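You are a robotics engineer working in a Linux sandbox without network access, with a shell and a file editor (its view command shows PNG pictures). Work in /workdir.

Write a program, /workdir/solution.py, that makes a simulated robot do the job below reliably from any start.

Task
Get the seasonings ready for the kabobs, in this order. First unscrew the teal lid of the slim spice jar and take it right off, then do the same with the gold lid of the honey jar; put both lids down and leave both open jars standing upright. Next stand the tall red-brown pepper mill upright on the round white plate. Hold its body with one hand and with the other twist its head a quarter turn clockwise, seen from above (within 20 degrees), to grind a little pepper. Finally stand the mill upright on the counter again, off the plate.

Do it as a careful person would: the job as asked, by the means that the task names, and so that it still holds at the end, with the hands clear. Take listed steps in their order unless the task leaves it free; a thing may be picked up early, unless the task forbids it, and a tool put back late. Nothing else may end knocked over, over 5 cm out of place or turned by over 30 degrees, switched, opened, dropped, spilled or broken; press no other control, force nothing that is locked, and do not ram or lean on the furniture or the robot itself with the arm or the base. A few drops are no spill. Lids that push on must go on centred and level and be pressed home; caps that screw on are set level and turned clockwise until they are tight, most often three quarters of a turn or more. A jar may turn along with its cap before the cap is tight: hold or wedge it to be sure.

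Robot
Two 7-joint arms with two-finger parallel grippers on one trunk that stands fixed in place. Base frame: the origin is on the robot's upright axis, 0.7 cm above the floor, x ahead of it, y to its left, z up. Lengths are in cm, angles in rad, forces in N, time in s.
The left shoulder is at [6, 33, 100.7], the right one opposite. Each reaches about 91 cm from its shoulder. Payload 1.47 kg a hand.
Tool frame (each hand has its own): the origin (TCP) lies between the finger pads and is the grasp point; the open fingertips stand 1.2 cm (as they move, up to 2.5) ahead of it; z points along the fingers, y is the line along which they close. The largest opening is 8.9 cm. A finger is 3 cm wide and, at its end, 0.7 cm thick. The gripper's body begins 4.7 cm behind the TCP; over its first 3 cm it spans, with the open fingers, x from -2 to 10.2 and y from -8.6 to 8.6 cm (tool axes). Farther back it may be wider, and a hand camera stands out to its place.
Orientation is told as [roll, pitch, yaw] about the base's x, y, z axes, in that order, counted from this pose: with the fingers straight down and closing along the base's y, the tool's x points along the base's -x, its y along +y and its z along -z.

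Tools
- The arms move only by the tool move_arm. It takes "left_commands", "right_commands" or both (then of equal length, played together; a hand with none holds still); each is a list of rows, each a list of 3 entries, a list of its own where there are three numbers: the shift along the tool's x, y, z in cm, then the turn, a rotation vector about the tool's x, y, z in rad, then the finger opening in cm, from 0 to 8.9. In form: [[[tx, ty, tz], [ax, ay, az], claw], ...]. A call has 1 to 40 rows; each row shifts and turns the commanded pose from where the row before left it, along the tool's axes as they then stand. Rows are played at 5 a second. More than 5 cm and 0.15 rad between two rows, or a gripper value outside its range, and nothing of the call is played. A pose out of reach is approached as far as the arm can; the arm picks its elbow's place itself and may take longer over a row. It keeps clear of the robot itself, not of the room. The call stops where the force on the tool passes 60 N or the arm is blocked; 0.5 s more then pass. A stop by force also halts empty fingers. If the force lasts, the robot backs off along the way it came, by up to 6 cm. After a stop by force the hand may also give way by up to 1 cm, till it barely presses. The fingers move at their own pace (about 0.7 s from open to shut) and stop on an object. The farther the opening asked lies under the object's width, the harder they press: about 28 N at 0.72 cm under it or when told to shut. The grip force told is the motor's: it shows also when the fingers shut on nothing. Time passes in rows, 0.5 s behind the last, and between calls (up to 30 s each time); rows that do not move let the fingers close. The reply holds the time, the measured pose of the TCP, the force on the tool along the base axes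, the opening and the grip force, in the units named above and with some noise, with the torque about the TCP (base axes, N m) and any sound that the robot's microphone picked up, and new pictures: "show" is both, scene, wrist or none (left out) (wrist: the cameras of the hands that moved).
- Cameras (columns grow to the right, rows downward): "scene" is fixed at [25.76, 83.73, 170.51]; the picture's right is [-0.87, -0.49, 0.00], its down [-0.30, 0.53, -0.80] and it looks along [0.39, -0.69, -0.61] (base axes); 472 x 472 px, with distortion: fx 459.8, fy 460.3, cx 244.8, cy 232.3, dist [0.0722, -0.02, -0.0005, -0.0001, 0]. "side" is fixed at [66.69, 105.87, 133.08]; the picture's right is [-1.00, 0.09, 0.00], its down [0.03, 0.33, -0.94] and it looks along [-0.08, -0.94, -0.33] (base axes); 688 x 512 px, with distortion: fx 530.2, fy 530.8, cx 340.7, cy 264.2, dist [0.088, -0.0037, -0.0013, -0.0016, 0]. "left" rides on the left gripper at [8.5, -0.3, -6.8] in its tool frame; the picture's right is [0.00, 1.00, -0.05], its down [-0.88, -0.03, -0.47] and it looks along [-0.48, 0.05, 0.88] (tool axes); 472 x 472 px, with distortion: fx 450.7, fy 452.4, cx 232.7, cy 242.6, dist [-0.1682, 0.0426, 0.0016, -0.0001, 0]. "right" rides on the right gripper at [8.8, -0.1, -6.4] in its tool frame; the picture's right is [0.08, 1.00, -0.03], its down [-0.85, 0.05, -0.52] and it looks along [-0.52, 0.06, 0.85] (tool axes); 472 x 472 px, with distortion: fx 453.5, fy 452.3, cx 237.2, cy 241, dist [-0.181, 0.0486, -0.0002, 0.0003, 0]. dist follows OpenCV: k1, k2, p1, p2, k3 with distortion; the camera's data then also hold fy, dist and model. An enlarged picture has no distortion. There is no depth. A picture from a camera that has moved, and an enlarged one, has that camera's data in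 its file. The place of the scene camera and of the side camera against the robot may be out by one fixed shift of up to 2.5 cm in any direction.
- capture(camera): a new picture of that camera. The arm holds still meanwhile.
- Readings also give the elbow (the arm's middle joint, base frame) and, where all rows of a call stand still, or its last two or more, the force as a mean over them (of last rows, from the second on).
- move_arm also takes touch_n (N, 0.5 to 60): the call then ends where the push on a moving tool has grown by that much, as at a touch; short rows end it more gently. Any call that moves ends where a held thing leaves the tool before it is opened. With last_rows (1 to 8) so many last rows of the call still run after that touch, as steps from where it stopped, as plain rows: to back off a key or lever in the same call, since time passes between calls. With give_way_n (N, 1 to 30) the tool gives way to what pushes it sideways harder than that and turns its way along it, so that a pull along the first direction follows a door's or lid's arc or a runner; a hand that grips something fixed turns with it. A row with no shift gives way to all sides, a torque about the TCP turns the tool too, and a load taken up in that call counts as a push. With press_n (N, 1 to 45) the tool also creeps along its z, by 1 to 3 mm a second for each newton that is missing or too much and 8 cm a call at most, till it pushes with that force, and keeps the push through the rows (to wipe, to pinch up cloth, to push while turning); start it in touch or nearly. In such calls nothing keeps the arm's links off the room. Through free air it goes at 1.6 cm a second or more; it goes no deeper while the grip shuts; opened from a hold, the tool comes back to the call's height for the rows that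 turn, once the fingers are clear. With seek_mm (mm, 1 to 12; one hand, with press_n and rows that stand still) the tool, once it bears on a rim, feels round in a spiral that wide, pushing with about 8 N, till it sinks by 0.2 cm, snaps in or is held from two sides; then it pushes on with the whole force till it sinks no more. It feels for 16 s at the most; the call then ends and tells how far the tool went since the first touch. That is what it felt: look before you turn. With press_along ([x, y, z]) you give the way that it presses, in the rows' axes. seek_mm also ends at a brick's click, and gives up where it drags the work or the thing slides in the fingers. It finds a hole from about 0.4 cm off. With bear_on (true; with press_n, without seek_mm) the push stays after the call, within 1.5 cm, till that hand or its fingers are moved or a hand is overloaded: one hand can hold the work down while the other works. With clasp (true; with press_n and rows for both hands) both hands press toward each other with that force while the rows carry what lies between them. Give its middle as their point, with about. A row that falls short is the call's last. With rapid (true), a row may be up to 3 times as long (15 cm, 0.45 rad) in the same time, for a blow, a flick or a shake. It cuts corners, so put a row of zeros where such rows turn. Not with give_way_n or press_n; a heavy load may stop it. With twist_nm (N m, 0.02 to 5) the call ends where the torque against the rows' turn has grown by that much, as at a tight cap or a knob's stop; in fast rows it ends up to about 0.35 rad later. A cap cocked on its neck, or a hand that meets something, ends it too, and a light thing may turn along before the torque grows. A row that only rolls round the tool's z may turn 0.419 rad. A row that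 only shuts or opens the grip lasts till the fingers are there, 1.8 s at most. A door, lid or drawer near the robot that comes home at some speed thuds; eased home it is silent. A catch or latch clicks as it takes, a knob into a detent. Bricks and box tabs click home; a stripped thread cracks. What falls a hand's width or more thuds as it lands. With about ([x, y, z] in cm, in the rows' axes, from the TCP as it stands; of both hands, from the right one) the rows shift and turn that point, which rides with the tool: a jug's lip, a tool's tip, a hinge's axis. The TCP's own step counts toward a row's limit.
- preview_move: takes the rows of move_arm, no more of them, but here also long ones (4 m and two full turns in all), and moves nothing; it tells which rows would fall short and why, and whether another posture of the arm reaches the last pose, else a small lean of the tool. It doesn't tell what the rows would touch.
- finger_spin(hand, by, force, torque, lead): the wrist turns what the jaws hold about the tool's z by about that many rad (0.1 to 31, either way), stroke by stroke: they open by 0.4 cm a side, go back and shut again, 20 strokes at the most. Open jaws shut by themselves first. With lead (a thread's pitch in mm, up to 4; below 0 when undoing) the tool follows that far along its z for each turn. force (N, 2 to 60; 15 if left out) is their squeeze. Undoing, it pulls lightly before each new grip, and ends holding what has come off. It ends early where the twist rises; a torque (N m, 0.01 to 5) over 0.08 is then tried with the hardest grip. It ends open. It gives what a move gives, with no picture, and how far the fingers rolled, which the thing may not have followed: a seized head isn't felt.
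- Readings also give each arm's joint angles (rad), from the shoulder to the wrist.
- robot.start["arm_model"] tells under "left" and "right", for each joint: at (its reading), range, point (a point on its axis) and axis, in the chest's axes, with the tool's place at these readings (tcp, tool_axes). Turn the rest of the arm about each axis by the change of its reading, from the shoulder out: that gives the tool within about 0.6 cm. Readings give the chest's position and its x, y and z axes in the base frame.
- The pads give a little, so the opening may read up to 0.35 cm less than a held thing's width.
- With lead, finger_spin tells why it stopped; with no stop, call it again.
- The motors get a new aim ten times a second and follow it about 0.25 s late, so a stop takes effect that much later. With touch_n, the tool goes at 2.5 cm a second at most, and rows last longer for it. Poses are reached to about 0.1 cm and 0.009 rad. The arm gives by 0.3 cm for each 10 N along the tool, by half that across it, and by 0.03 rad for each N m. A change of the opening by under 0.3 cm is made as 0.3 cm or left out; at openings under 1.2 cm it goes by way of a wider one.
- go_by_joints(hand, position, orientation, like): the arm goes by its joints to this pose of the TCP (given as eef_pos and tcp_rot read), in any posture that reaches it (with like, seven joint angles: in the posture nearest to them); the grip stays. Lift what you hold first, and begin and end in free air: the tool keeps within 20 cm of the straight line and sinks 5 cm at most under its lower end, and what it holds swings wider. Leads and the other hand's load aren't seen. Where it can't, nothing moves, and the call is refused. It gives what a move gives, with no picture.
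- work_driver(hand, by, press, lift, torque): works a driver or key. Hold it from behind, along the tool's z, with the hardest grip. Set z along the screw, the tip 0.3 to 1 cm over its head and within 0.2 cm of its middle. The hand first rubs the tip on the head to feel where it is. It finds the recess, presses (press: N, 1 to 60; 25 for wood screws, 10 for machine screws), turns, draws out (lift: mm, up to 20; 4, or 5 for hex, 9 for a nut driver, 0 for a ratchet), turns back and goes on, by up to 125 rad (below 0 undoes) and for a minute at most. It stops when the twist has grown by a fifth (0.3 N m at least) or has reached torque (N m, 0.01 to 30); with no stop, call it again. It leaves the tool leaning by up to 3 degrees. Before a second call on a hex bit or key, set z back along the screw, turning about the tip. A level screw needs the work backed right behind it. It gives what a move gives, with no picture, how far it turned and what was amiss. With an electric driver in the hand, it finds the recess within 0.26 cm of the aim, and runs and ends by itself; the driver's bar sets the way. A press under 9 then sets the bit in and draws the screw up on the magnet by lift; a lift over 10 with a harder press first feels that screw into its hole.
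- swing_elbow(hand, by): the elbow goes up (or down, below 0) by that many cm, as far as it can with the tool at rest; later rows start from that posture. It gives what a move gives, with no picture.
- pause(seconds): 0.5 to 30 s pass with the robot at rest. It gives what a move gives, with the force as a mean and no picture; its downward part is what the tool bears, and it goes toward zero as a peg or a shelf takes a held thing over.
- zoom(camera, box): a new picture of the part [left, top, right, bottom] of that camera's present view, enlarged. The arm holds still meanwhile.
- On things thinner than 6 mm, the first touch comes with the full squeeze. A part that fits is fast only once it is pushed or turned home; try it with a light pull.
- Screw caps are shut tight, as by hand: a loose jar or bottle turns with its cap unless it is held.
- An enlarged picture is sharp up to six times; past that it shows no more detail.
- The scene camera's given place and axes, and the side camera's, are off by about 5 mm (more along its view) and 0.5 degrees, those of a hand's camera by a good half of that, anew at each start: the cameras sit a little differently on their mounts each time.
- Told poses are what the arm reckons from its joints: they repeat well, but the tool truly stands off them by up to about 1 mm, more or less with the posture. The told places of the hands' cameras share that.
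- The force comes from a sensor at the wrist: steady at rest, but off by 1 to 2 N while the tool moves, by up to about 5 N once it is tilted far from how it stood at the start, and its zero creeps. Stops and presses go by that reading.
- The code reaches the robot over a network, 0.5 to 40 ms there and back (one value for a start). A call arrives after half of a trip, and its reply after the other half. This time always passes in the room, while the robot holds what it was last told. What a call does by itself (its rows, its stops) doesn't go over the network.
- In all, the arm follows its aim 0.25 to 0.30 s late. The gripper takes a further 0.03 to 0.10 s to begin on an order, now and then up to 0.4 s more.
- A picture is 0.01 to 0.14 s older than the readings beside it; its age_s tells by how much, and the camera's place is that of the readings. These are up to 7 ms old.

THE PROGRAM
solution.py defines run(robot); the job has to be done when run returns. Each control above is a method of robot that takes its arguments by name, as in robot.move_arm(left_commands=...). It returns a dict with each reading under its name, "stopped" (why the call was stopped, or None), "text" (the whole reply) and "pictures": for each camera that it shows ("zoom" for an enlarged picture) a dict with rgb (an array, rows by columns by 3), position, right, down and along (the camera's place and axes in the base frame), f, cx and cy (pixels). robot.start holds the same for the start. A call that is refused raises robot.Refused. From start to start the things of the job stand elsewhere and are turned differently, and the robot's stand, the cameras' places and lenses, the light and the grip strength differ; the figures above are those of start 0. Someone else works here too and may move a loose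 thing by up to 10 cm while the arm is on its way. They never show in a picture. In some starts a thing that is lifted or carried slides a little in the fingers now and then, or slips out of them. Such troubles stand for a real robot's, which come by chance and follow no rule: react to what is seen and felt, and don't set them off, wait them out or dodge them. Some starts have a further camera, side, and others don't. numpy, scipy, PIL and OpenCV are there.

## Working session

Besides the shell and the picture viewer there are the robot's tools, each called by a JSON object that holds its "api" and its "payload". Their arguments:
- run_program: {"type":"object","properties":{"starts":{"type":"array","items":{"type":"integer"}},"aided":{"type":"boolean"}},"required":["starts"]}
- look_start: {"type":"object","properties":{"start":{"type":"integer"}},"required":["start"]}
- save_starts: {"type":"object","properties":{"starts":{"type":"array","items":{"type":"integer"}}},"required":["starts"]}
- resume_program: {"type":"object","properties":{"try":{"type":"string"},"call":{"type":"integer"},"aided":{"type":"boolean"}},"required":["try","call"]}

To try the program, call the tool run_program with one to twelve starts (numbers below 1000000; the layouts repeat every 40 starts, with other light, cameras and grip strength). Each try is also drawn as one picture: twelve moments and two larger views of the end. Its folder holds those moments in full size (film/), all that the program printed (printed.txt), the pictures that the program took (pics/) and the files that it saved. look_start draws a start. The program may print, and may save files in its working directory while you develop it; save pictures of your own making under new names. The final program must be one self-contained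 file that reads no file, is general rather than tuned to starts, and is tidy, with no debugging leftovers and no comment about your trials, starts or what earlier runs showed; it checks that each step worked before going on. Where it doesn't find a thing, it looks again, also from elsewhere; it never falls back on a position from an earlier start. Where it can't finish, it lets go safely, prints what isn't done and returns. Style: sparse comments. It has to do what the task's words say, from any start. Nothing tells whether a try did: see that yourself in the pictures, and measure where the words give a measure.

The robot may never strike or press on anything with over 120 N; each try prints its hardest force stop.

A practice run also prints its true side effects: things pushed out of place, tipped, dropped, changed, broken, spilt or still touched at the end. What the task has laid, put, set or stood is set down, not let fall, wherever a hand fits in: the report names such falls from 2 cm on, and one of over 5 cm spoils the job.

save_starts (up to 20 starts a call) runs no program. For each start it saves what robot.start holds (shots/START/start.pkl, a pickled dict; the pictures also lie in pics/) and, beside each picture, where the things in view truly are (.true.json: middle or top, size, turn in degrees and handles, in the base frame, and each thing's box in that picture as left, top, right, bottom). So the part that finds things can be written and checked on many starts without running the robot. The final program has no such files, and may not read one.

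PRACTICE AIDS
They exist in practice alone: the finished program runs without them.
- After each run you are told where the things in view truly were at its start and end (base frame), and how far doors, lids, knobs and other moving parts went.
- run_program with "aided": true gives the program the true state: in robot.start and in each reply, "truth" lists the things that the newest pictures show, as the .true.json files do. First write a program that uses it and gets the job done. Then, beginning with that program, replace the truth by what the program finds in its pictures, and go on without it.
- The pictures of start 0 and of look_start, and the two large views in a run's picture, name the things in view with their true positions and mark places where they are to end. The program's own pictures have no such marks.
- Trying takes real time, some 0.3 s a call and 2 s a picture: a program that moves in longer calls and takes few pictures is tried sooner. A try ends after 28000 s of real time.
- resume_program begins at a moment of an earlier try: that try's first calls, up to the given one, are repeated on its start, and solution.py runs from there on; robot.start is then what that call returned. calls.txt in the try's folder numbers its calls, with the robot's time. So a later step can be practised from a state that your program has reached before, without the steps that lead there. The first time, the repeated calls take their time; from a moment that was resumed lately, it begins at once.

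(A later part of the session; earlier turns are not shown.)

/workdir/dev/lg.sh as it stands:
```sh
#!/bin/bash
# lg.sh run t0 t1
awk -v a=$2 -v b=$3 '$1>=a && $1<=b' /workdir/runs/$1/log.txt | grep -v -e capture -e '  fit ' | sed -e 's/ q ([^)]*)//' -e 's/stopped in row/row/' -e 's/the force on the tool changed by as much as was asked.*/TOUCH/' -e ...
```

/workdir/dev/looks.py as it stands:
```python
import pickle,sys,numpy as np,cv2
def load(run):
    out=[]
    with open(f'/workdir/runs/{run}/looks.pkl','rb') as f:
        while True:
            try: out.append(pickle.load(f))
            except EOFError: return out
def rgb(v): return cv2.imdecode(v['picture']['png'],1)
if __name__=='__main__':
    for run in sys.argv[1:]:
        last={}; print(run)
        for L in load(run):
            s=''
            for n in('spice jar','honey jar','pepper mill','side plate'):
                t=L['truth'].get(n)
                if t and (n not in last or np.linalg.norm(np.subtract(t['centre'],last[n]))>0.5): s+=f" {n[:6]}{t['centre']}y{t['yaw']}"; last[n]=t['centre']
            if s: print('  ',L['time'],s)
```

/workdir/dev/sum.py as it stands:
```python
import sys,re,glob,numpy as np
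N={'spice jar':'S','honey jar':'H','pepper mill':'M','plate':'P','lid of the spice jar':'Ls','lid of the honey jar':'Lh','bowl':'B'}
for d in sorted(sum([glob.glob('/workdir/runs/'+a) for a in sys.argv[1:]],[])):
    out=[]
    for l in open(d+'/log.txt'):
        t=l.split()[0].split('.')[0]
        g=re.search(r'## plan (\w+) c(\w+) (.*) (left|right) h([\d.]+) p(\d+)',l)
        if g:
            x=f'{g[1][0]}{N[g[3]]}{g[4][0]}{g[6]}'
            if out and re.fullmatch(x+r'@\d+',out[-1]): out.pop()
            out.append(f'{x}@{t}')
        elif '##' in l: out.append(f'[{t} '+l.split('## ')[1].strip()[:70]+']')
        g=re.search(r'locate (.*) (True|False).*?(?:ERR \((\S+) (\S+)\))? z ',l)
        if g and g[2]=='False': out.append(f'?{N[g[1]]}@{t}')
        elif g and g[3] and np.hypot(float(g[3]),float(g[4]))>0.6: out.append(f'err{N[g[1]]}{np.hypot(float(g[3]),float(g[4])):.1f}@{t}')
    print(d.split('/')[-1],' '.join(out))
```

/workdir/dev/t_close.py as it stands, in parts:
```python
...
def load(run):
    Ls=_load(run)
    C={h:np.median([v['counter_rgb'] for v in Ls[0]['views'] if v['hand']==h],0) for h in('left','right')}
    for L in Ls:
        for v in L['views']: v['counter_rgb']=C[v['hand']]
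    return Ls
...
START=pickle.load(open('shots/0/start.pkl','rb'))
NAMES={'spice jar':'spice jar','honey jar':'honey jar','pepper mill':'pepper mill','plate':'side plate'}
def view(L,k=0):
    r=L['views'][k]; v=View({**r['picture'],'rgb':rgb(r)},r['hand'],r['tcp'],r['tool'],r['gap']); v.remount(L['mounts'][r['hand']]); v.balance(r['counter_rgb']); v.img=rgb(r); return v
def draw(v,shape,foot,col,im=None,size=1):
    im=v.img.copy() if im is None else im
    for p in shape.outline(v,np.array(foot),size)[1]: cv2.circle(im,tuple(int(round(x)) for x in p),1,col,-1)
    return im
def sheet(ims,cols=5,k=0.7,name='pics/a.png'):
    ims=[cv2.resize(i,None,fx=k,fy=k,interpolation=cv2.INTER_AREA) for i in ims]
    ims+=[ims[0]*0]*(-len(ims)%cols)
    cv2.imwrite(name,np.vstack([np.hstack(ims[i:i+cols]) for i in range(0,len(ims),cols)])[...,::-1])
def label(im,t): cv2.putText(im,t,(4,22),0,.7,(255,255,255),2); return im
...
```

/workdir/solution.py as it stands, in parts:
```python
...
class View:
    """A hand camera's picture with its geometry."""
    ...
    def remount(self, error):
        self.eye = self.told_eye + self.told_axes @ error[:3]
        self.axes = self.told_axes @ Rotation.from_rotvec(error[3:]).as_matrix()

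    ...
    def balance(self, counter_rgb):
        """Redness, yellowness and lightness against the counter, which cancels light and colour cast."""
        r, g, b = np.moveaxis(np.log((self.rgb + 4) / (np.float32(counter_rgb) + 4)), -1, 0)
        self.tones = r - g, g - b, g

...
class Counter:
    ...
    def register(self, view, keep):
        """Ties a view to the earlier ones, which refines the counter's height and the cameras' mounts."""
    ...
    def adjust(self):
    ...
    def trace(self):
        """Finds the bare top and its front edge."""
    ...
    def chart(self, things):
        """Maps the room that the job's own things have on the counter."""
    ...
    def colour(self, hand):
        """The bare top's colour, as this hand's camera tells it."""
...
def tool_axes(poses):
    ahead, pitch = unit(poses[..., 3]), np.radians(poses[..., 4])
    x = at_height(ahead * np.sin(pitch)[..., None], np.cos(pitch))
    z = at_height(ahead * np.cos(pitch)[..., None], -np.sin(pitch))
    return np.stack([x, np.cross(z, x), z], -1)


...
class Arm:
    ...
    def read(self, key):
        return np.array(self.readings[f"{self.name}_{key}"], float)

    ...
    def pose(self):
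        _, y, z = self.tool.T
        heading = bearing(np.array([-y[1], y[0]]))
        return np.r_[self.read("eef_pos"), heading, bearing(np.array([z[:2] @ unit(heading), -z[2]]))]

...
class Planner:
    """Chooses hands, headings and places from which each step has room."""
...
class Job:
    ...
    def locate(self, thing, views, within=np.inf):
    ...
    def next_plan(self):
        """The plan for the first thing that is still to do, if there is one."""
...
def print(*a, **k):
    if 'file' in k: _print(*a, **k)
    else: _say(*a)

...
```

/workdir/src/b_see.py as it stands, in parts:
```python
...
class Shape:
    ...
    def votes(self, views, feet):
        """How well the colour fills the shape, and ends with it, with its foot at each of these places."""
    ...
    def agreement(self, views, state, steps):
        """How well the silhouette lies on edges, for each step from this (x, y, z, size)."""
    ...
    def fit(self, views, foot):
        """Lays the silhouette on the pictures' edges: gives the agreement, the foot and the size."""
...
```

```bash
cd /workdir; python dev/sum.py '016_*' | cut -c1-700; tail -5 runs/016_start12/log.txt | cut -c1-200; wc -l runs/016_start12/log.txt; cat runs/016_start12/printed.txt | tail -5
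```

```text
016_start11 cSr68@45 uSr12@94 cSr68@165 uHl12@194 cHl25@276 cMl14@304 gMr14@340 cMl14@378 cHl25@406 [442 Done.]
016_start12 cSl25@44 uSl12@99 ?S@104 [104 Setback: the spice jar is not where it was] uSl12@113 cHl25@189 uHl12@216 cSr50@296
016_start18 cSr25@42 uSl12@93 cHl25@178 uHr12@200 cHl25@276 sPl60@303 cMr14@328 gMr14@362 cMr14@412 sPl60@442 cMl14@471 cSr25@499 [543 Done.]
016_start22 cSr68@37 uSl12@78 cSr68@160 uHl12@187 sPr60@264 ?P@280 [280 Setback: the plate is not where it was] sPr60@289 ?P@299 [299 Setback: the plate is not where it was] sPr60@308 ?P@321 [321 Setback: the plate is not where it was] sPr60@330 ?P@341 [341 Setback: the plate is not where it was] sPr60@350 ?P@363 [363 Setback: the plate is not where it was] sPr60@372 ?P@385 [385 Setback: the plate is not where it was] sPl48@395 cMr50@417 gMl14@448 cMl14@485 sPl48@510 [547 Done.]
016_start23 cMr14@43 cSl68@94 uSl12@121 cSl68@197 cHl25@219 uHr12@245 sPl60@323 cLsr62@345 cLhr62@372 cHr25@401 cMr14@442 gMr14@478 cMl14@531 sPl60@560 cHr25@584 [633 Done.]
016_start28 cMr14@43 cSr68@95 uSl12@127 cSr68@210 uHl12@238 cMr25@320 gMr14@358 cMl14@404 [444 Done.]
016_start35 uSr12@45 uHr12@150 cSl25@226 sPl60@261 cMl25@286 gMr14@315 cMl14@356 sPl60@388 cMl14@414 cSl50@434 [448 Setback: the left hand fell short of its aim] cSl50@460 [500 Done.]
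016_start37 cMr14@42 cSl68@88 uSr12@115 uHr12@191 sPl60@264 errH1.2@270 sPl60@304 cMr25@322 gMr14@352 cMl14@398 sPl60@432 cSl68@455 [491 Done.]
016_start38 cSr68@39 uSl12@78 uHl12@158 cMr68@244 gMl14@282 cMl14@324 [359 Done.]
016_start7 cSl25@43 uSl12@92 cHl25@168 uHr12@194 cHl25@284 cSl25@307 sPl60@335 cMr14@355 gMr14@393 cMl14@424 sPl60@454 [483 Done.]
 307.0 #171 right capture
 307.0       fit None share 0.61 (59.33 -34.26 91.00) dz 0.04 size 1.004
 307.0    locate spice jar True (59.33 -34.26) ERR (-0.07 -0.06) z 90.96
 309.5 #172 r move 5  (54.96 -31.58 102.93 -31.42 50.01) gap 7.89 F (-0.2 -0.1 0.1) T (-0.01 -0.03 0.02) q (-0.5 -0.4 0.6 2.4 -0.5 0.5 1.0)  
 309.5 #173 right capture
273 runs/016_start12/log.txt
104 Setback: the spice jar is not where it was
```

```bash
cd /workdir && export OMP_NUM_THREADS=1 OPENBLAS_NUM_THREADS=1; ls -l --time-style=full-iso runs/016_start12/ | head; ls runs/016_start12/pics | tail -4; tail -3 runs/016_start12/calls.txt; cat runs/016_start12/pics/173_right.json | head -c 900; free -m; cat /sys/fs/cgroup/memory.max /sys/fs/cgroup/memory.events 2>/dev/null; dev/lg.sh 016_start12 95 114 150
```

```text
total 16012
-rw-r--r-- 1 agent agent     3433 1970-01-01 00:00:00.000000000 +0000 calls.txt
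drwxr-xr-x 2 agent agent     4096 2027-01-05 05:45:09.911572697 +0000 film
-rw-r--r-- 1 agent agent  1222038 1970-01-01 00:00:00.000000000 +0000 film.png
-rw-r--r-- 1 agent agent    27357 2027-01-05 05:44:51.631571926 +0000 log.txt
-rw-r--r-- 1 agent agent 15045985 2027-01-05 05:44:49.307571828 +0000 looks.pkl
drwxr-xr-x 2 agent agent     4096 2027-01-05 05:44:51.624938146 +0000 pics
-rw-r--r-- 1 agent agent       47 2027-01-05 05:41:07.487562472 +0000 printed.txt
-rw-r--r-- 1 agent agent    73447 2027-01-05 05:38:26.278476125 +0000 solution.py
203_right.json
203_right.png
205_right.json
205_right.png
171 307.0 s capture
172 309.5 s move_arm
173 309.5 s capture
               total        used        free      shared  buff/cache   available
Mem:            3983         366        3395          13         443        3616
Swap:              0           0           0
  95.1 #53 l 1  (59.15 -34.02 95.54 -32.46 25.03) gap 7.08 F (0.1 -0.2 0.2) T (0.04 0.01 0.00)  
  97.6 #54 l 9  (47.64 -26.52 120.61 -32.32 24.80) gap 7.08 F (0.2 0.3 0.2) T (0.01 0.01 -0.06)  
  99.5 #55 l 7  (46.31 -18.18 126.53 -51.46 35.00) gap 8.88 F (0.0 -0.1 0.0) T (0.02 -0.02 -0.02)  
  99.5    locate spice jar True (59.46 -34.34) ERR (0.06 -0.14) z 90.83
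  99.5 ## plan unscrew c0 spice jar left h5.2 p12 0 (59.5 -34.3)  cpu 1
 104.0 #57 l 11  (50.07 -22.40 107.04 -51.45 12.19) gap 7.89 F (-0.1 -0.1 -0.1) T (0.02 -0.02 -0.01)  
 104.0    locate spice jar False (59.46 -34.34)  z 90.96
 104.0 ## Setback: the spice jar is not where it was
 106.8 #59 l 5  (50.11 -22.36 126.48 -51.57 12.13) gap 7.89 F (0.2 0.4 -0.1) T (0.00 -0.01 -0.08)  
 111.6 #60 l 21  (43.10 54.47 126.90 29.97 52.07) gap 8.88 F (-0.3 -0.4 0.0) T (0.05 -0.03 0.02)  
 113.9 #61 r 9  (47.61 -34.47 127.14 -1.60 46.97) gap 8.88 F (-0.2 -0.1 0.0) T (-0.03 -0.01 0.02)  
 113.9    locate spice jar True (59.20 -34.23) ERR (-0.20 -0.03) z 90.96
 113.9 ## plan unscrew c1 spice jar left h5.2 p12 15 (59.2 -34.2)  cpu 1cat: runs/016_start12/pics/173_right.json: No such file or directory
```

```bash
cd /workdir && export OMP_NUM_THREADS=1 OPENBLAS_NUM_THREADS=1; ls -l --time-style=full-iso runs/016_*/log.txt runs/016_*/solution.py | awk '{print $7,$9}' | cut -c1-8,19-; cat > /tmp/a.py <<'E'
exec(open('dev/t_close.py').read())
import json,resource,tracemalloc
def rss(t): print(t,resource.getrusage(0).ru_maxrss//1024,'MB',round(time.process_time(),1))
rss('start')
J=Job(NS(start=START)); K=J.counter
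Ls=load('016_start12'); L=Ls[0]; vs=[view(L,k) for k in range(len(L['views']))]; rss('views %d'%len(vs))
for v in vs: K.register(v,True)
rss('reg'); K.adjust(); rss('adj'); K.trace(); rss('trace')
for t in J.things+[J.bowl]: J.locate(t,vs); rss(t.name)
K.chart(J.things); J.things.append(J.bowl); J.planner=Planner(K,J.arms,J.things); J.next_plan(); rss('plan')
p=json.load(open('runs/016_start12/pics/205_right.json')); print({k:p[k] for k in p if k in('position','f','fx')})
p['rgb']=cv2.imread('runs/016_start12/pics/205_right.png')[...,::-1]; pose=np.array([54.96,-31.58,102.93,-31.42,50.01])
v=View(p,'right',pose[:3],tool_axes(pose),7.89); K.register(v,False); K.adjust(); v.remount(K.mounts['right']); v.balance(K.colour('right'))
t=J.jars[0]; t.lid=None; t.xy=np.array([59.33,-34.26]); print(J.locate(t,[v],13),t.xy); rss('end')
E
python /tmp/a.py
```

```text
05:47:17 runs/016_start11/log.txt
05:38:23 runs/016_start11/solution.py
05:44:51 runs/016_start12/log.txt
05:38:26 runs/016_start12/solution.py
05:48:38 runs/016_start18/log.txt
05:37:58 runs/016_start18/solution.py
05:47:52 runs/016_start22/log.txt
05:37:58 runs/016_start22/solution.py
05:52:57 runs/016_start23/log.txt
05:38:48 runs/016_start23/solution.py
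05:48:53 runs/016_start28/log.txt
05:38:46 runs/016_start28/solution.py
05:49:12 runs/016_start35/log.txt
05:38:32 runs/016_start35/solution.py
05:50:13 runs/016_start37/log.txt
05:38:36 runs/016_start37/solution.py
05:45:15 runs/016_start38/log.txt
05:38:03 runs/016_start38/solution.py
05:47:28 runs/016_start7/log.txt
05:38:02 runs/016_start7/solution.py
start 98 MB 0.3
views 16 265 MB 0.5
reg 377 MB 1.1
adj 411 MB 1.7
trace 418 MB 2.7
spice jar 418 MB 3.9
honey jar 418 MB 5.1
pepper mill 608 MB 9.1
plate 608 MB 11.5
bowl 608 MB 13.7
plan 608 MB 14.9
{'position': [57.25, -32.47, 113.61], 'f': 444.0}
True [ 59.29 -34.32]
end 608 MB 15.7
```

```bash
cd /workdir && export OMP_NUM_THREADS=1 OPENBLAS_NUM_THREADS=1; dev/lg.sh 016_start35 434 462 150; cat > dev/v_at.py <<'E'
import sys; A=sys.argv[1:]
exec(open('dev/t_close.py').read())
J=Job(NS(start=START)); ALL={t.name:t for t in J.things+[j.lid for j in J.jars]}; ims=[]
for a in A:
    run,tm=a.split(':'); L=min(load(run)[1:],key=lambda L:abs(L['time']-float(tm))); th=ALL[L['name']]; v=view(L); th.floor=L['floor']
    sh,h=(th.shape,0) if th.name in L['opened'] else th.mark
    t=L['truth'].get(NAMES.get(th.name)); foot=np.r_[t['centre'][:2] if t else L['prior'],L['z']+h]
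    s,f,z=sh.fit([v],np.r_[L['prior'],L['z']+h]); print(a,th.name,'fit %.2f'%s,(f-foot).round(2),'at truth %.2f'%sh.agreement([v],np.r_[foot,1],np.zeros((1,4)))[0],sh.votes([v],f[None]) if sh.colour else '')
    ims.append(label(draw(v,sh,f,(255,0,255),draw(v,sh,foot,(0,255,0)),z),a[4:]))
sheet(ims,min(4,len(ims)),1)
E
python dev/v_at.py 016_start12:104 016_start37:270 016_start22:280
```

```text
 434.7 #234 l 7  (60.10 66.78 127.16 31.95 30.41) gap 8.85 F (0.4 1.2 0.5) T (-0.15 0.09 -0.12)  
 434.7    locate pepper mill True (72.18 74.31) ERR (0.08 -0.09) z 91.72
 434.7 ## plan carry c30 spice jar left h6.6 p50 0 (73.5 60.0) (65.9 22.1) cpu 0
 439.3 #236 l 18  (49.89 8.22 127.71 -28.96 47.08) gap 8.85 F (-0.1 1.3 -0.2) T (-0.16 -0.02 -0.12)  
 439.3    locate honey jar True (60.87 2.52) ERR (0.07 0.02) z 91.72
 442.5 #238 l 12  (52.64 39.71 127.79 8.24 47.08) gap 8.85 F (-0.3 1.3 0.3) T (-0.15 0.02 -0.15)  
 442.5    locate plate True (64.89 41.85) ERR (0.19 -0.05) z 91.72
 444.3 #240 l 11  (59.56 48.68 123.88 16.31 48.92) gap 7.84 F (-0.3 1.5 0.1) T (-0.19 -0.01 -0.16)  
 444.3    locate spice jar True (73.60 60.01) ERR (0.10 -0.09) z 91.72
 447.1 #242 l 11  (68.90 58.16 103.75 21.73 49.66) gap 7.84 F (-0.1 1.2 0.6) T (-0.18 0.05 -0.12)  
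 447.1    locate spice jar True (73.45 60.16) ERR (-0.05 0.06) z 91.72
 448.8 #244 l 5  (71.94 59.59 99.26 22.16 50.29) gap 7.84 F (-0.3 1.3 0.4) T (-0.18 0.01 -0.12)  
 448.8 ## Setback: the left hand fell short of its aim
 451.0 #245 l 8  (63.87 56.32 115.67 22.09 50.01) gap 7.84 F (0.2 0.9 0.4) T (-0.14 0.07 -0.09)  
 453.1 #246 l 7  (43.18 54.64 127.73 29.69 52.13) gap 8.85 F (0.2 1.1 0.3) T (-0.16 0.05 -0.09)  
 458.5 #247 l go_b 0  (43.21 54.48 127.67 29.93 51.90) gap 8.85 F (-0.2 1.3 0.3) T (-0.17 0.00 -0.11)  
 460.5 #248 l 7  (62.10 55.31 127.86 22.05 47.09) gap 8.85 F (-0.1 1.2 0.3) T (-0.15 0.03 -0.12)  
 460.5    locate spice jar True (73.54 60.01) ERR (0.04 -0.09) z 91.72
 460.5 ## plan carry c31 spice jar left h6.6 p50 -15 (73.5 60.0) (65.9 22.1) cpu 0
016_start12:104 spice jar fit 0.77 [ 0.02 -0.06  0.04] at truth 0.76 [0.10861954]
016_start37:270 honey jar fit 0.43 [-1.02  0.67 -0.05] at truth 0.42 
016_start22:280 plate fit 0.00 [ 0.06 -0.14  0.  ] at truth 0.04 [0.55555556]
```

View /workdir/pics/a.png

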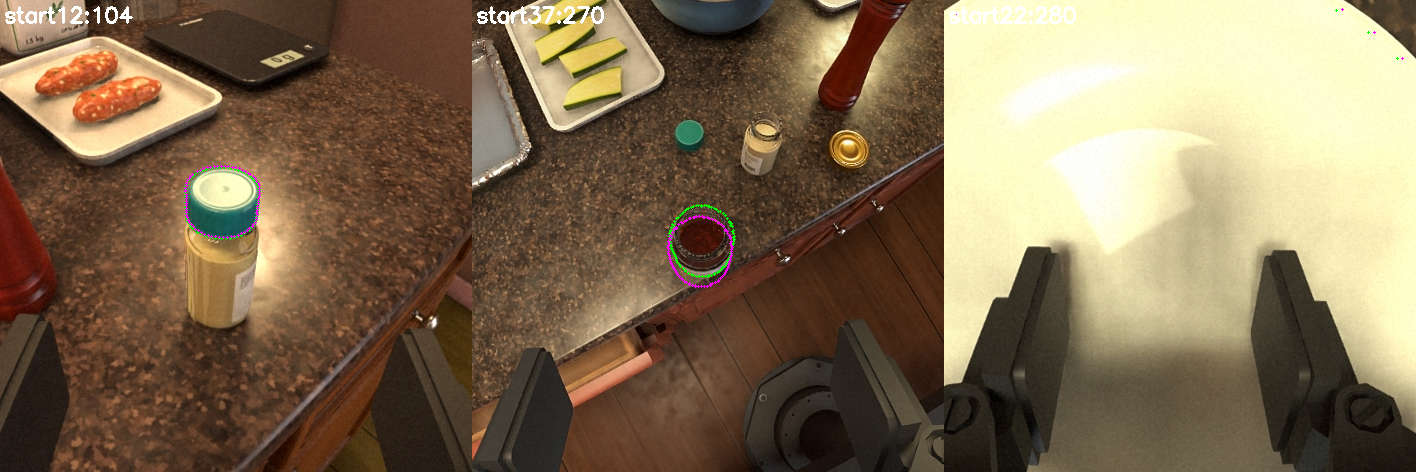

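```bash
cd /workdir && wc -l src/*.py && cat src/a_head.py src/b_see.py
```

```text
   72 src/a_head.py
  322 src/b_see.py
  170 src/c_arm.py
  434 src/d_plan.py
  436 src/e_job.py
 1434 total
"""Opens the spice jar and the honey jar, then grinds pepper on the plate.

Lengths are in cm and angles in degrees. A pose is (x, y, z, heading, pitch): the fingers
close along a level line and point along the heading, pitch degrees below the horizon.
"""
from contextlib import contextmanager
from dataclasses import dataclass
from functools import partial
from itertools import combinations, product

import cv2
import numpy as np
from scipy import ndimage
from scipy.optimize import least_squares
from scipy.sparse import csr_matrix
from scipy.sparse.csgraph import dijkstra
from scipy.spatial import cKDTree
from scipy.spatial.transform import Rotation

FINGERS_DOWN = np.diag([-1.0, 1.0, -1.0])
USUAL_COUNTER_HEIGHT = 91.0

LID_SEAT = 8.6
HEAD_HEIGHT = 21.1
HEAD_WIDTH = 5.6
PLATE_FLOOR = 0.65
SPICE_PROFILE = [(0.1, 2.0), (0.4, 2.15), (7.0, 2.15), (8.0, 1.6), (9.9, 1.6)]
HONEY_PROFILE = [(0.1, 3.2), (0.6, 3.47), (6.6, 3.47), (7.8, 2.6), (9.5, 2.6)]
MILL_PROFILE = [(0, 2.85), (1.5, 2.9), (2.6, 2.85), (3.5, 2.6), (6, 2.3), (8.5, 2.0), (11, 1.9), (14, 2.0),
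                (18, 2.3), (19.7, 2.35), (20.4, 2.55), (21.1, 2.82), (21.8, 2.6), (22.4, 1.9)]


class Setback(Exception):
    """A step did not work out; it may be tried again."""


def unit(heading):
    a = np.radians(heading)
    return np.stack([np.cos(a), np.sin(a)], -1)


def bearing(vector):
    return np.degrees(np.arctan2(vector[..., 1], vector[..., 0]))


def length(vector):
    return np.linalg.norm(vector, axis=-1)


def ramp(value, zero, one):
    return np.clip((value - zero) / (one - zero), 0, 1)


def at_height(xy, z):
    xy = np.asarray(xy, float)
    return np.stack(np.broadcast_arrays(xy[..., 0], xy[..., 1], z), -1)


def blur(image, sigma):
    return cv2.GaussianBlur(image, (0, 0), sigma)


def morph(mask, operation, radius):
    kernel = cv2.getStructuringElement(cv2.MORPH_ELLIPSE, (2 * radius + 1, 2 * radius + 1))
    return cv2.morphologyEx(mask.astype(np.uint8), operation, kernel) > 0


def sample(image, pixels):
    """Values of a one-channel image at (column, row) positions."""
    return ndimage.map_coordinates(image, [pixels[..., 1], pixels[..., 0]], order=1, mode="nearest")


# ---------------------------------------------------------------- seeing

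class View:
    """A hand camera's picture with its geometry."""

    def __init__(self, picture, hand, tcp, tool, gap):
        self.hand = hand
        self.rgb = blur(picture["rgb"].astype(np.float32), 0.8)
        self.focal = np.array([picture["f"], picture.get("fy", picture["f"])])
        self.centre = np.array([picture["cx"], picture["cy"]])
        self.dist = np.array(picture.get("dist", np.zeros(5)), float)
        self.told_eye = np.array(picture["position"], float)
        self.told_axes = np.column_stack([picture["right"], picture["down"], picture["along"]])
        self.remount(np.zeros(6))
        self.clear = np.zeros(self.rgb.shape[:2], np.float32)
        self.clear[2:-2, 2:-2] = 1
        for side in (-1, 1):
            corners = product((-1.7, 1.7), (side * (gap / 2 - 0.5), side * (gap / 2 + 2)), (-4, fingertip(gap) + 0.5))
            self.fill(self.clear, tcp + np.array(list(corners)) @ tool.T, 0)
        self.tones, self.edge_maps = None, {}

    def remount(self, error):
        self.eye = self.told_eye + self.told_axes @ error[:3]
        self.axes = self.told_axes @ Rotation.from_rotvec(error[3:]).as_matrix()

    def rays(self, points):
        return (points - self.eye) @ self.axes

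    def hits(self, rays, z):
        ways = rays @ self.axes.T
        return (self.eye + ways * (z - self.eye[2]) / ways[:, 2:])[:, :2]

    def project(self, points):
        rays = self.rays(points)
        depth = np.maximum(rays[..., 2], 0.5)
        x, y = rays[..., 0] / depth, rays[..., 1] / depth
        k1, k2, p1, p2, k3 = self.dist
        rr = np.minimum(x * x + y * y, 1)
        gain = 1 + rr * (k1 + rr * (k2 + rr * k3))
        bent = [x * gain + 2 * p1 * x * y + p2 * (rr + 2 * x * x), y * gain + p1 * (rr + 2 * y * y) + 2 * p2 * x * y]
        return (np.stack(bent, -1) * self.focal + self.centre).astype(np.float32)

    def shows(self, pixels):
        return sample(self.clear, pixels) > 0.9

    def fill(self, mask, points, value):
        hull = cv2.convexHull(np.round(self.project(points).reshape(-1, 2) * 16).astype(np.int32))
        cv2.fillConvexPoly(mask, hull, value, shift=4)

    def balance(self, counter_rgb):
        """Redness, yellowness and lightness against the counter, which cancels light and colour cast."""
        r, g, b = np.moveaxis(np.log((self.rgb + 4) / (np.float32(counter_rgb) + 4)), -1, 0)
        self.tones = r - g, g - b, g

    def likeness(self, colour):
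        red, yellow, light = self.tones
        glare = ramp(self.rgb[..., 0], 205, 235) * ramp(self.rgb[..., 1], 170, 210)
        if colour == "teal":
            return ramp(red, -0.22, -0.45) * ramp(yellow, 0.3, 0.15) * ramp(yellow, -0.6, -0.4) * (1 - glare)
        if colour == "gold":
            gold = ramp(yellow, 0.12, 0.35) * ramp(abs(red), 0.45, 0.25) * ramp(light, -0.9, -0.1)
            return np.maximum(gold, 0.8 * glare)
        if colour == "red":
            return ramp(red, 0.22, 0.5)
        return np.maximum(ramp(light, 0.45, 0.9) * ramp(yellow, 0.25, 0.1) * ramp(red, 0.15, 0), glare)

    def edges(self, scale):
        """The two components of clean, oriented edges, for things seen at this many pixels per cm."""
        level = int(np.clip(np.log(scale / 8) / np.log(1.5), 0, 5))
        if level not in self.edge_maps:
            sigma = 0.6 * 1.5 ** level
            tones = blur(np.dstack(self.tones) * np.float32([2, 1, 1]), sigma)
            u, v = (cv2.Sobel(tones, -1, dx, 1 - dx, scale=(sigma + 0.8) / 3) for dx in (1, 0))
            uu, vv, uv = (blur(term.sum(-1), 1.6 * sigma) for term in (u * u, v * v, u * v))
            self.edge_maps[level] = np.stack([uu - vv, 2 * uv]) / (uu + vv + 0.2 * np.sqrt(uu + vv) + 1e-4)
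        return self.edge_maps[level]


class Shape:
    """An upright round thing, from its (height, radius) profile; glass has no colour."""

    def __init__(self, colour, profile, spread=0.015):
        self.colour, self.spread = colour, spread
        heights, radii = np.array(profile, float).T
        self.heights = np.union1d(heights, np.arange(heights[0], heights[-1], 0.5))
        self.radii = np.interp(self.heights, heights, radii)
        self.rings = at_height(self.radii[:, None, None] * unit(np.arange(0, 360, 6)), self.heights[:, None])
        self.fringe = min(0.32, 1.3 / radii.max())

    def hides(self, eye, points):
        """Whether the lines of sight to these points, both taken from the foot, meet the shape."""
        ways = points - eye[:, None]
        shares = (self.heights[::4] - eye[:, None, 2:]) / (ways[..., 2:] - 1e-6)
        crossings = eye[:, None, None, :2] + shares[..., None] * ways[:, :, None, :2]
        return (length(crossings) < (1 + self.fringe / 2) * self.radii[::4]).any(-1)

    def votes(self, views, feet):
        """How well the colour fills the shape, and ends with it, with its foot at each of these places."""
        levels = np.unique(np.linspace(len(self.heights) - 1, 0, 1 + len(self.heights) // 8).astype(int))
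        surface = self.rings[levels, ::5].reshape(-1, 3)
        inner, outer = (surface * [k, k, 1] for k in (1 - self.fringe, 1 + self.fringe))
        total, weight = np.zeros(len(feet)), np.full(len(feet), 0.2)
        for view in views:
            like = blur(view.likeness(self.colour), 1.5)
            near = np.flatnonzero(view.shows(view.project(feet[:, None] + inner[::6])).any(1))
            inside, outside = (view.project(feet[near, None] + points) for points in (inner, outer))
            seen, beside = view.shows(inside), view.shows(outside) & ~self.hides(view.eye - feet[near], outer)
            spill = (beside * sample(like, outside)).sum(1) / (beside.sum(1) + 0.1)
            total[near] += (seen * sample(like, inside)).mean(1) * (1 - 0.9 * spill)
            weight[near] += seen.mean(1)
        return total / weight

    def rim_votes(self, views, feet):
        """How well the top ring follows edges, with the foot at each of these places."""
        total, weight = np.zeros(len(feet)), np.full(len(feet), 0.3)
        for view in views:
            pixels = view.project(feet[:, None] + self.rings[-1, ::2])
            slope = unit(2 * bearing(np.roll(pixels, 1, 1) - np.roll(pixels, -1, 1)))
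            edges = np.stack([sample(blur(part, 3), pixels) for part in view.edges(12)], -1)
            seen = view.shows(pixels)
            total -= 2 * (seen * (edges * slope).sum(-1)).mean(1)
            weight += seen.mean(1)
        return total / weight

    def outline(self, view, foot, size):
        """Points spread evenly along the silhouette in sight, with their pixels and outward normals."""
        rings = foot + self.rings * [size, size, 1]
        mask = np.zeros(view.clear.shape, np.uint8)
        for k in range(max(len(rings) - 1, 1)):
            view.fill(mask, rings[k:k + 2], 1)
        border = np.vstack([np.zeros((1, 1, 2)), *cv2.findContours(mask, cv2.RETR_EXTERNAL, cv2.CHAIN_APPROX_NONE)[0]])
        border = border[np.linspace(0, len(border) - 1, max(100, len(border) // 8)).astype(int), 0]
        pixels = view.project(rings).reshape(-1, 2)
        picked = cKDTree(pixels).query(border[view.shows(border)])[1]
        soft, pixels = blur(np.float32(mask), 2.5), pixels[picked]
        normals = np.stack([sample(soft, pixels - d) - sample(soft, pixels + d) for d in np.eye(2)], -1)
        return self.rings.reshape(-1, 3)[picked], pixels, normals / (length(normals)[:, None] + 1e-6)

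    def agreement(self, views, state, steps):
        """How well the silhouette lies on edges, for each step from this (x, y, z, size)."""
        states, total, count = (state + steps)[:, None], np.zeros(len(steps)), 0
        for view in views:
            points, _, normals = self.outline(view, state[:3], state[3])
            if len(points) < 10:
                continue
            scale = view.focal[0] / length(state[:3] + points - view.eye)
            pixels = view.project(states[..., :3] + points + (states[..., 3:] - 1) * points * [1, 1, 0])
            straight, slanted = (sample(part, pixels) for part in view.edges(np.median(scale)))
            score = straight * (normals[:, 0] ** 2 - normals[:, 1] ** 2) + slanted * 2 * normals.prod(1)
            if self.colour:
                like, out = blur(view.likeness(self.colour), 1), normals * (0.3 * scale[:, None] + 1)
                score *= (1 - 0.7 * sample(like, pixels + out)) * (0.7 + 0.3 * sample(like, pixels - out))
            total, count = total + score.sum(1), count + len(points)
        return total / max(count, 55)

    def fit(self, views, foot):
        """Lays the silhouette on the pictures' edges: gives the agreement, the foot and the size."""
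        views = [view for view in views if view.shows(view.project(foot + self.rings[::4, ::5])).any()]
        start = state = np.r_[foot, 1.0]
        wide, few, three = np.linspace(-1.5, 1.5, 21), np.linspace(-1, 1, 5), np.arange(-1, 2)
        coarse = (wide, wide, [0], self.spread * few if self.spread > 0.02 else [0])
        for axes in [coarse] + [(k * few, k * few, k / 2 * three, k / 20 * three) for k in (0.3, 0.3, 0.2, 0.08)]:
            steps = np.array(list(product(*axes)))
            strain = ((state + steps - start) / [12, 12, 2, 9 * self.spread]) ** 2
            scores = self.agreement(views, state, steps) - strain.sum(1)
            state = state + steps[scores.argmax()]
        return scores.max(), state[:3], state[3]

    def candidates(self, views, feet, expected):
        if expected is not None:
            yield self.fit(views, expected)
        if len(feet):
            votes = self.votes(views, feet) if self.colour else self.rim_votes(views, feet)
            for _ in range(8):
                if votes.max() > 0.15:
                    foot = feet[votes.argmax()]
                    votes[length(feet - foot) < 2.5] = 0
                    yield self.fit(views, foot)

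    def find(self, views, feet, expected):
        """The foot and the size of the best match; the expected place needs less proof."""
        best, found = 0, None
        for score, foot, size in self.candidates(views, feet, expected):
            near = 0 if expected is None else ramp(length(foot - expected), 1.6, 0.8)
            merit = score + near * (0.1 if self.colour else 0.4)
            coloured = not self.colour or self.votes(views, foot[None])[0] > 0.15
            if coloured and score > 0.45 - 0.15 * near and merit > best:
                best, found = merit, (foot, size)
            if near == 1 and best > 0.7:
                break
        return found


class Counter:
    """The counter top, found from where its speckles agree between views."""

    CELL = 0.2
    CORNER = np.array([0.0, -100.0])
    MOUNT_SPREAD = np.array([0.3, 0.3, 0.4, 0.004, 0.004, 0.004])

    def __init__(self):
        self.xy = self.CORNER + self.CELL * np.stack(np.mgrid[:550, :1000], -1)
        self.z = USUAL_COUNTER_HEIGHT
        self.mounts = {"left": np.zeros(6), "right": np.zeros(6)}
        self.views, self.speckles, self.ties = [], [], []
        self.inward, self.edge = unit(0), 0.0
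        self.bare = self.room = None

    def depth(self, xy):
        """Distance behind the front edge."""
        return xy[..., :2] @ self.inward - self.edge

    def place(self, depth, along):
        return (self.edge + depth) * self.inward + along * unit(bearing(self.inward) + 90)

    def places(self):
        """Where things may stand."""
        xy = self.xy[::4, ::4].reshape(-1, 2)
        return xy[(self.depth(xy) > 0) & (self.depth(xy) < 45)]

    def room_at(self, xy):
        """Distance to the trays, the bowls and the counter's ends."""
        return sample(self.room, ((xy[..., :2] - self.CORNER) / self.CELL)[..., ::-1])

    def flatten(self, view):
        """The view's fine texture, laid on the counter's plane."""
        pixels = view.project(at_height(self.xy, self.z))
        grey = np.log(view.rgb @ np.float32([0.6, 0.3, 0.1]) + 8)
        flat = cv2.remap(grey, pixels, None, cv2.INTER_LINEAR, borderMode=cv2.BORDER_REPLICATE)
        flat -= blur(flat, 2)
        return flat / (np.sqrt(blur(flat * flat, 3)) + 0.01) * cv2.remap(view.clear, pixels, None, cv2.INTER_NEAREST)

    def match(self, first, second):
        """Pairs of places that show the same speckles in two flattened views."""
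        def peak(before, top, after):
            return (before - after) / (2 * (before - 2 * top + after))

        shared = ndimage.minimum_filter((first * second != 0)[::5, ::5], 9, mode="constant")[::5, ::5]
        pairs = []
        for r, c in np.argwhere(shared[:-1, :-1]) * 25:
            score = cv2.matchTemplate(second[r - 25:r + 26, c - 25:c + 26], first[r - 12:r + 13, c - 12:c + 13],
                                      cv2.TM_CCORR_NORMED)
            p, q = np.unravel_index(score.argmax(), score.shape)
            if score[p, q] > 0.6 and 0 < p < 26 and 0 < q < 26 and (score > 0.7 * score[p, q]).sum() < 10:
                shift = [p - 13 + peak(*score[p - 1:p + 2, q]), q - 13 + peak(*score[p, q - 1:q + 2])]
                pairs.append([self.xy[r, c], self.xy[r, c] + self.CELL * np.array(shift)])
        return at_height(np.reshape(pairs, (-1, 2, 2)), self.z)

    def register(self, view, keep):
        """Ties a view to the earlier ones, which refines the counter's height and the cameras' mounts."""
        flat = self.flatten(view)
        for other, speckles in zip(self.views, self.speckles):
            pairs = self.match(flat, speckles)
            if len(pairs) > 3:
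                self.ties.append((view, view.rays(pairs[:, 0]), other, other.rays(pairs[:, 1])))
        if keep:
            self.views.append(view)
            self.speckles.append(flat)

    def adjust(self):
        def gaps(x):
            self.z = x[0]
            self.mounts = {"left": x[1:7] * self.MOUNT_SPREAD, "right": x[7:] * self.MOUNT_SPREAD}
            for view in views:
                view.remount(self.mounts[view.hand])
            return np.vstack([a.hits(rays_a, self.z) - b.hits(rays_b, self.z) for a, rays_a, b, rays_b in self.ties])

        if not self.ties:
            raise Setback("the counter top was not found")
        views = {tie[0] for tie in self.ties} | set(self.views)
        x = np.r_[self.z, self.mounts["left"] / self.MOUNT_SPREAD, self.mounts["right"] / self.MOUNT_SPREAD]
        for width in (2, 0.6, 0.25, 0.15):
            trust = 1 / (1 + (length(gaps(x))[:, None] / width) ** 2)
            x = least_squares(lambda v: np.r_[(gaps(v) * trust).ravel(), 0.15 * v[1:]], x, max_nfev=4).x
        gaps(x)
        self.speckles = [self.flatten(view) for view in self.views]

    def trace(self):
        """Finds the bare top and its front edge."""
        slopes = [(cv2.Sobel(s, -1, 1, 0), cv2.Sobel(s, -1, 0, 1)) for s in self.speckles]
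        energies = [blur(u * u + v * v, 4) + 1 for u, v in slopes]
        agreed = np.zeros(self.xy.shape[:2], bool)
        for ((u1, v1), e1), ((u2, v2), e2) in combinations(zip(slopes, energies), 2):
            if (u1 * u2).any():
                uu, vv, uv = blur(u1 * u2, 4), blur(v1 * v2, 4), blur(u1 * v2 + v1 * u2, 4)
                # A straight edge agrees in one direction only, speckles in all.
                agreed |= uu + vv - np.hypot(uu - vv, uv) > 0.4 * np.sqrt(e1 * e2)
        self.bare = morph(morph(agreed, cv2.MORPH_CLOSE, 2), cv2.MORPH_OPEN, 8)
        columns = np.flatnonzero(self.bare.any(0))
        points = self.xy[self.bare.argmax(0)[columns], columns]
        if len(points) < 60:
            raise Setback("the counter top was not found")
        best = 0
        for heading in np.arange(-70, 70, 0.2):
            counts = np.histogram(points @ unit(heading), 1000, (0, 100))[0]
            counts = ndimage.gaussian_filter1d(counts.astype(float), 2.5)
            if counts.max() > best:
                best, self.inward, self.edge = counts.max(), unit(heading), counts.argmax() * 0.1

    def chart(self, things):
        """Maps the room that the job's own things have on the counter."""
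        between = np.zeros(self.bare.shape, np.uint8)
        cells = np.int32([(thing.xy - self.CORNER)[::-1] / self.CELL for thing in things])
        cv2.fillConvexPoly(between, cv2.convexHull(cells), 1)
        free = self.bare | morph(between, cv2.MORPH_DILATE, 15)
        for thing in things:
            free |= length(self.xy - thing.xy) < thing.radius + 1.5
        front = self.depth(self.xy) < 1
        free = morph(free | front, cv2.MORPH_CLOSE, 4)
        free = morph(ndimage.binary_fill_holes(morph(free, cv2.MORPH_OPEN, 6)), cv2.MORPH_OPEN, 16)
        self.room = ndimage.distance_transform_edt(free | front) * self.CELL

    def colour(self, hand):
        """The bare top's colour, as this hand's camera tells it."""
        points, colours = at_height(self.xy[::4, ::4][self.bare[::4, ::4]], self.z), []
        for view in self.views:
            if view.hand == hand:
                pixels = view.project(points)
                columns, rows = pixels[view.shows(pixels)].astype(int).T
                colours.append(view.rgb[rows, columns])
        return np.median(np.vstack(colours), axis=0)
```

```bash
cd /workdir && cat src/c_arm.py
```

```text
# ---------------------------------------------------------------- arms

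WIDE_OPEN = 8.9
WRIST_BACK = 24.7
WRIST_OFFSET = 7.6


def fingertip(gap):
    """How far the fingertips stand ahead of the TCP."""
    return float(np.interp(gap, [0, 4, 6, WIDE_OPEN], [2.5, 2.35, 2.05, 1.2]))


def make_pose(xy, z, heading, pitch):
    xy = np.asarray(xy, float)
    return np.stack(np.broadcast_arrays(xy[..., 0], xy[..., 1], z, heading, pitch), -1)


def change(x=0.0, y=0.0, z=0.0, heading=0.0, pitch=0.0):
    return np.array([x, y, z, heading, pitch])


def tool_axes(poses):
    ahead, pitch = unit(poses[..., 3]), np.radians(poses[..., 4])
    x = at_height(ahead * np.sin(pitch)[..., None], np.cos(pitch))
    z = at_height(ahead * np.cos(pitch)[..., None], -np.sin(pitch))
    return np.stack([x, np.cross(z, x), z], -1)


def wrapped(degrees):
    return (degrees + 180) % 360 - 180


class Arm:
    def __init__(self, robot, readings, name):
        self.robot, self.readings, self.name = robot, readings, name
        model = robot.start["arm_model"][name]
        self.shoulder = np.add(robot.start["chest position"], model["point"][0])
        self.swivel = model["axis"][0][2]
        self.camera = (robot.start["pictures"][name]["position"] - self.read("eef_pos")) @ self.tool
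        self.opening = WIDE_OPEN
        self.way_out = []
        self.load = None

    def read(self, key):
        return np.array(self.readings[f"{self.name}_{key}"], float)

    @property
    def tool(self):
        return Rotation.from_euler("xyz", self.read("tcp_rot")).as_matrix() @ FINGERS_DOWN

    @property
    def pose(self):
        _, y, z = self.tool.T
        heading = bearing(np.array([-y[1], y[0]]))
        return np.r_[self.read("eef_pos"), heading, bearing(np.array([z[:2] @ unit(heading), -z[2]]))]

    def outward(self, xy):
        return bearing(xy[..., :2] - self.shoulder[:2])

    def wrists(self, poses):
        """Where the wrist joint stands, from the shoulder."""
        axes = tool_axes(poses)
        x, z = axes[..., 0], axes[..., 2]
        back = poses[..., :3] - WRIST_BACK * z - self.shoulder
        across = back - (back * z).sum(-1, keepdims=True) * z
        return back - WRIST_OFFSET * np.where(poses[..., 4:] > 45, across / length(across)[..., None], x)

    def slack(self, poses):
        """Reach to spare; below zero a pose is too far, too near or too twisted."""
        wrist = self.wrists(poses)
        twist = np.interp(poses[..., 4], [50, 90], [75, 150]) - abs(wrapped(poses[..., 3] - bearing(wrist)))
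        return np.min([63.6 - length(wrist), length(wrist[..., :2]) - 13, length(wrist) - 19, twist / 5], 0)

    def spheres(self, poses, gap):
        """Spheres (x, y, z, radius) that cover the hand and the forearm at each pose."""
        half, tip = gap / 2, fingertip(gap)
        paired = np.array([[0.7, half + 0.3, tip - 0.8, 0.9], [-0.7, half + 0.3, tip - 0.8, 0.9],
                           [0, half + 0.4, tip - 3, 1.4], [0, half + 1.2, tip - 5, 1.5],
                           [0, 5.6 + 0.2 * gap, -4.4 - 0.27 * gap, 1.3], [0, 3, -7, 2.6], [0, 2.3, -11.5, 3.5]])
        single = [[0, 0, -7, 2.5], [-4, 0, -10.2, 2.4], [*(self.camera + [0.5, 0, -1.6]), 2], [6, 0, -10.7, 1.2],
                  [0, 0, -16.5, 4.6], [-2, 0, -21, 5], [0, 0, -26, 4.2]]
        hand = np.vstack([paired, paired * [1, -1, 1, 1], single])
        axes, wrist = tool_axes(poses), self.wrists(poses)
        to_elbow = [0, 0, 25] - wrist
        to_elbow /= length(to_elbow)[..., None]
        arm = (self.shoulder + wrist)[..., None, :] + np.stack([4 * axes[..., 1], -4 * axes[..., 1], 9 * to_elbow], -2)
        centres = np.concatenate([poses[..., None, :3] + hand[:, :3] @ np.swapaxes(axes, -1, -2), arm], -2)
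        radii = np.broadcast_to(np.r_[hand[:, 3], 5.5, 5.5, 6][:, None], centres.shape[:-1] + (1,))
        return np.concatenate([centres, radii], -1)

    def call(self, control, **arguments):
        try:
            reply = getattr(self.robot, control)(**arguments)
        except self.robot.Refused as refusal:
            raise Setback(f"{control} was refused: {refusal}") from refusal
        self.readings.update(reply)
        return reply

    def play(self, rows, **options):
        """Plays the rows and tells whether they ended at the touch that was asked for."""
        for first in range(0, len(rows), 40):
            stop = self.call("move_arm", **{f"{self.name}_commands": rows[first:first + 40]}, **options)["stopped"]
            if stop and "touch_n" in options and "as much as was asked" in stop:
                return True
            if stop:
                raise Setback(stop)
        return False

    def still(self, count):
        return [[[0, 0, 0], [0, 0, 0], self.opening]] * count

    def rows(self, poses, axes, speed, turn_speed):
        rows, last = [], self.pose
        for goal in poses:
            way = goal - last
            count = int(max(length(way[:3]) / speed, length(way[3:]) / turn_speed) * 5) + 1
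            for pose in np.linspace(last, goal, count + 1)[1:]:
                turned = tool_axes(pose)
                turn = Rotation.from_matrix(axes.T @ turned).as_rotvec()
                rows.append([(way[:3] @ axes / count).tolist(), turn.tolist(), self.opening])
                axes = turned
            last = goal
        return rows

    def move(self, *poses, speed=24, settle=0):
        """Goes through the poses in free air."""
        axes = tool_axes(self.pose)
        roll = Rotation.from_matrix(self.tool.T @ axes).as_rotvec()
        count = int(length(roll) / 0.14 + 0.9)
        levelling = [[[0, 0, 0], (roll / count).tolist(), self.opening] for _ in range(count)]
        self.play(levelling + self.rows(poses, axes if count else self.tool, speed, 38) + self.still(settle))

    def expect(self, pose):
        miss = self.pose - pose
        if length(miss[:3]) > 0.7 or length(miss[3:]) > 3:
            raise Setback(f"the {self.name} hand fell short of its aim")

    def nudge(self, step, speed=5, turn_speed=38, **options):
        """Shifts the commanded pose, whatever presses on the hand."""
        pose = self.pose
        return self.play(self.rows([pose + step], tool_axes(pose), speed, turn_speed), **options)

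    def lower(self, depth, force=3):
        return self.nudge(change(z=-depth), speed=1.2, touch_n=force)

    def jaws(self, opening):
        self.opening = float(min(opening, WIDE_OPEN))
        self.play(self.still(1))
        return float(self.read("finger_gap"))

    def swing_to(self, pose):
        """Goes by the joints, into the posture with the elbow up and the wrist unwound."""
        angles = Rotation.from_matrix(tool_axes(pose) @ FINGERS_DOWN).as_euler("xyz")
        posture = [float(self.swivel * np.radians(self.outward(pose))), -0.3, 0, 1.8, 0, 1.0, 0]
        self.call("go_by_joints", hand=self.name, position=pose[:3].tolist(), orientation=angles.tolist(), like=posture)

    def arc(self, start, goal):
        """Poses on the way between two, with the wrist going round the shoulder."""
        poses = np.linspace(start, goal, 3 + int(abs(self.outward(goal) - self.outward(start)) / 35))
        lever = WRIST_BACK * tool_axes(poses)[:, :2, 2]
        ends = (poses[:, :2] - lever - self.shoulder[:2])[[0, -1]]
        radius, heading = (np.linspace(*f(ends), len(poses)) for f in (length, bearing))
        poses[:, :2] = self.shoulder[:2] + radius[:, None] * unit(heading) + lever
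        return poses[1:]

    def photograph(self):
        picture = self.call("capture", camera=self.name)["pictures"][self.name]
        return View(picture, self.name, self.read("eef_pos"), self.tool, float(self.read("finger_gap")))
```

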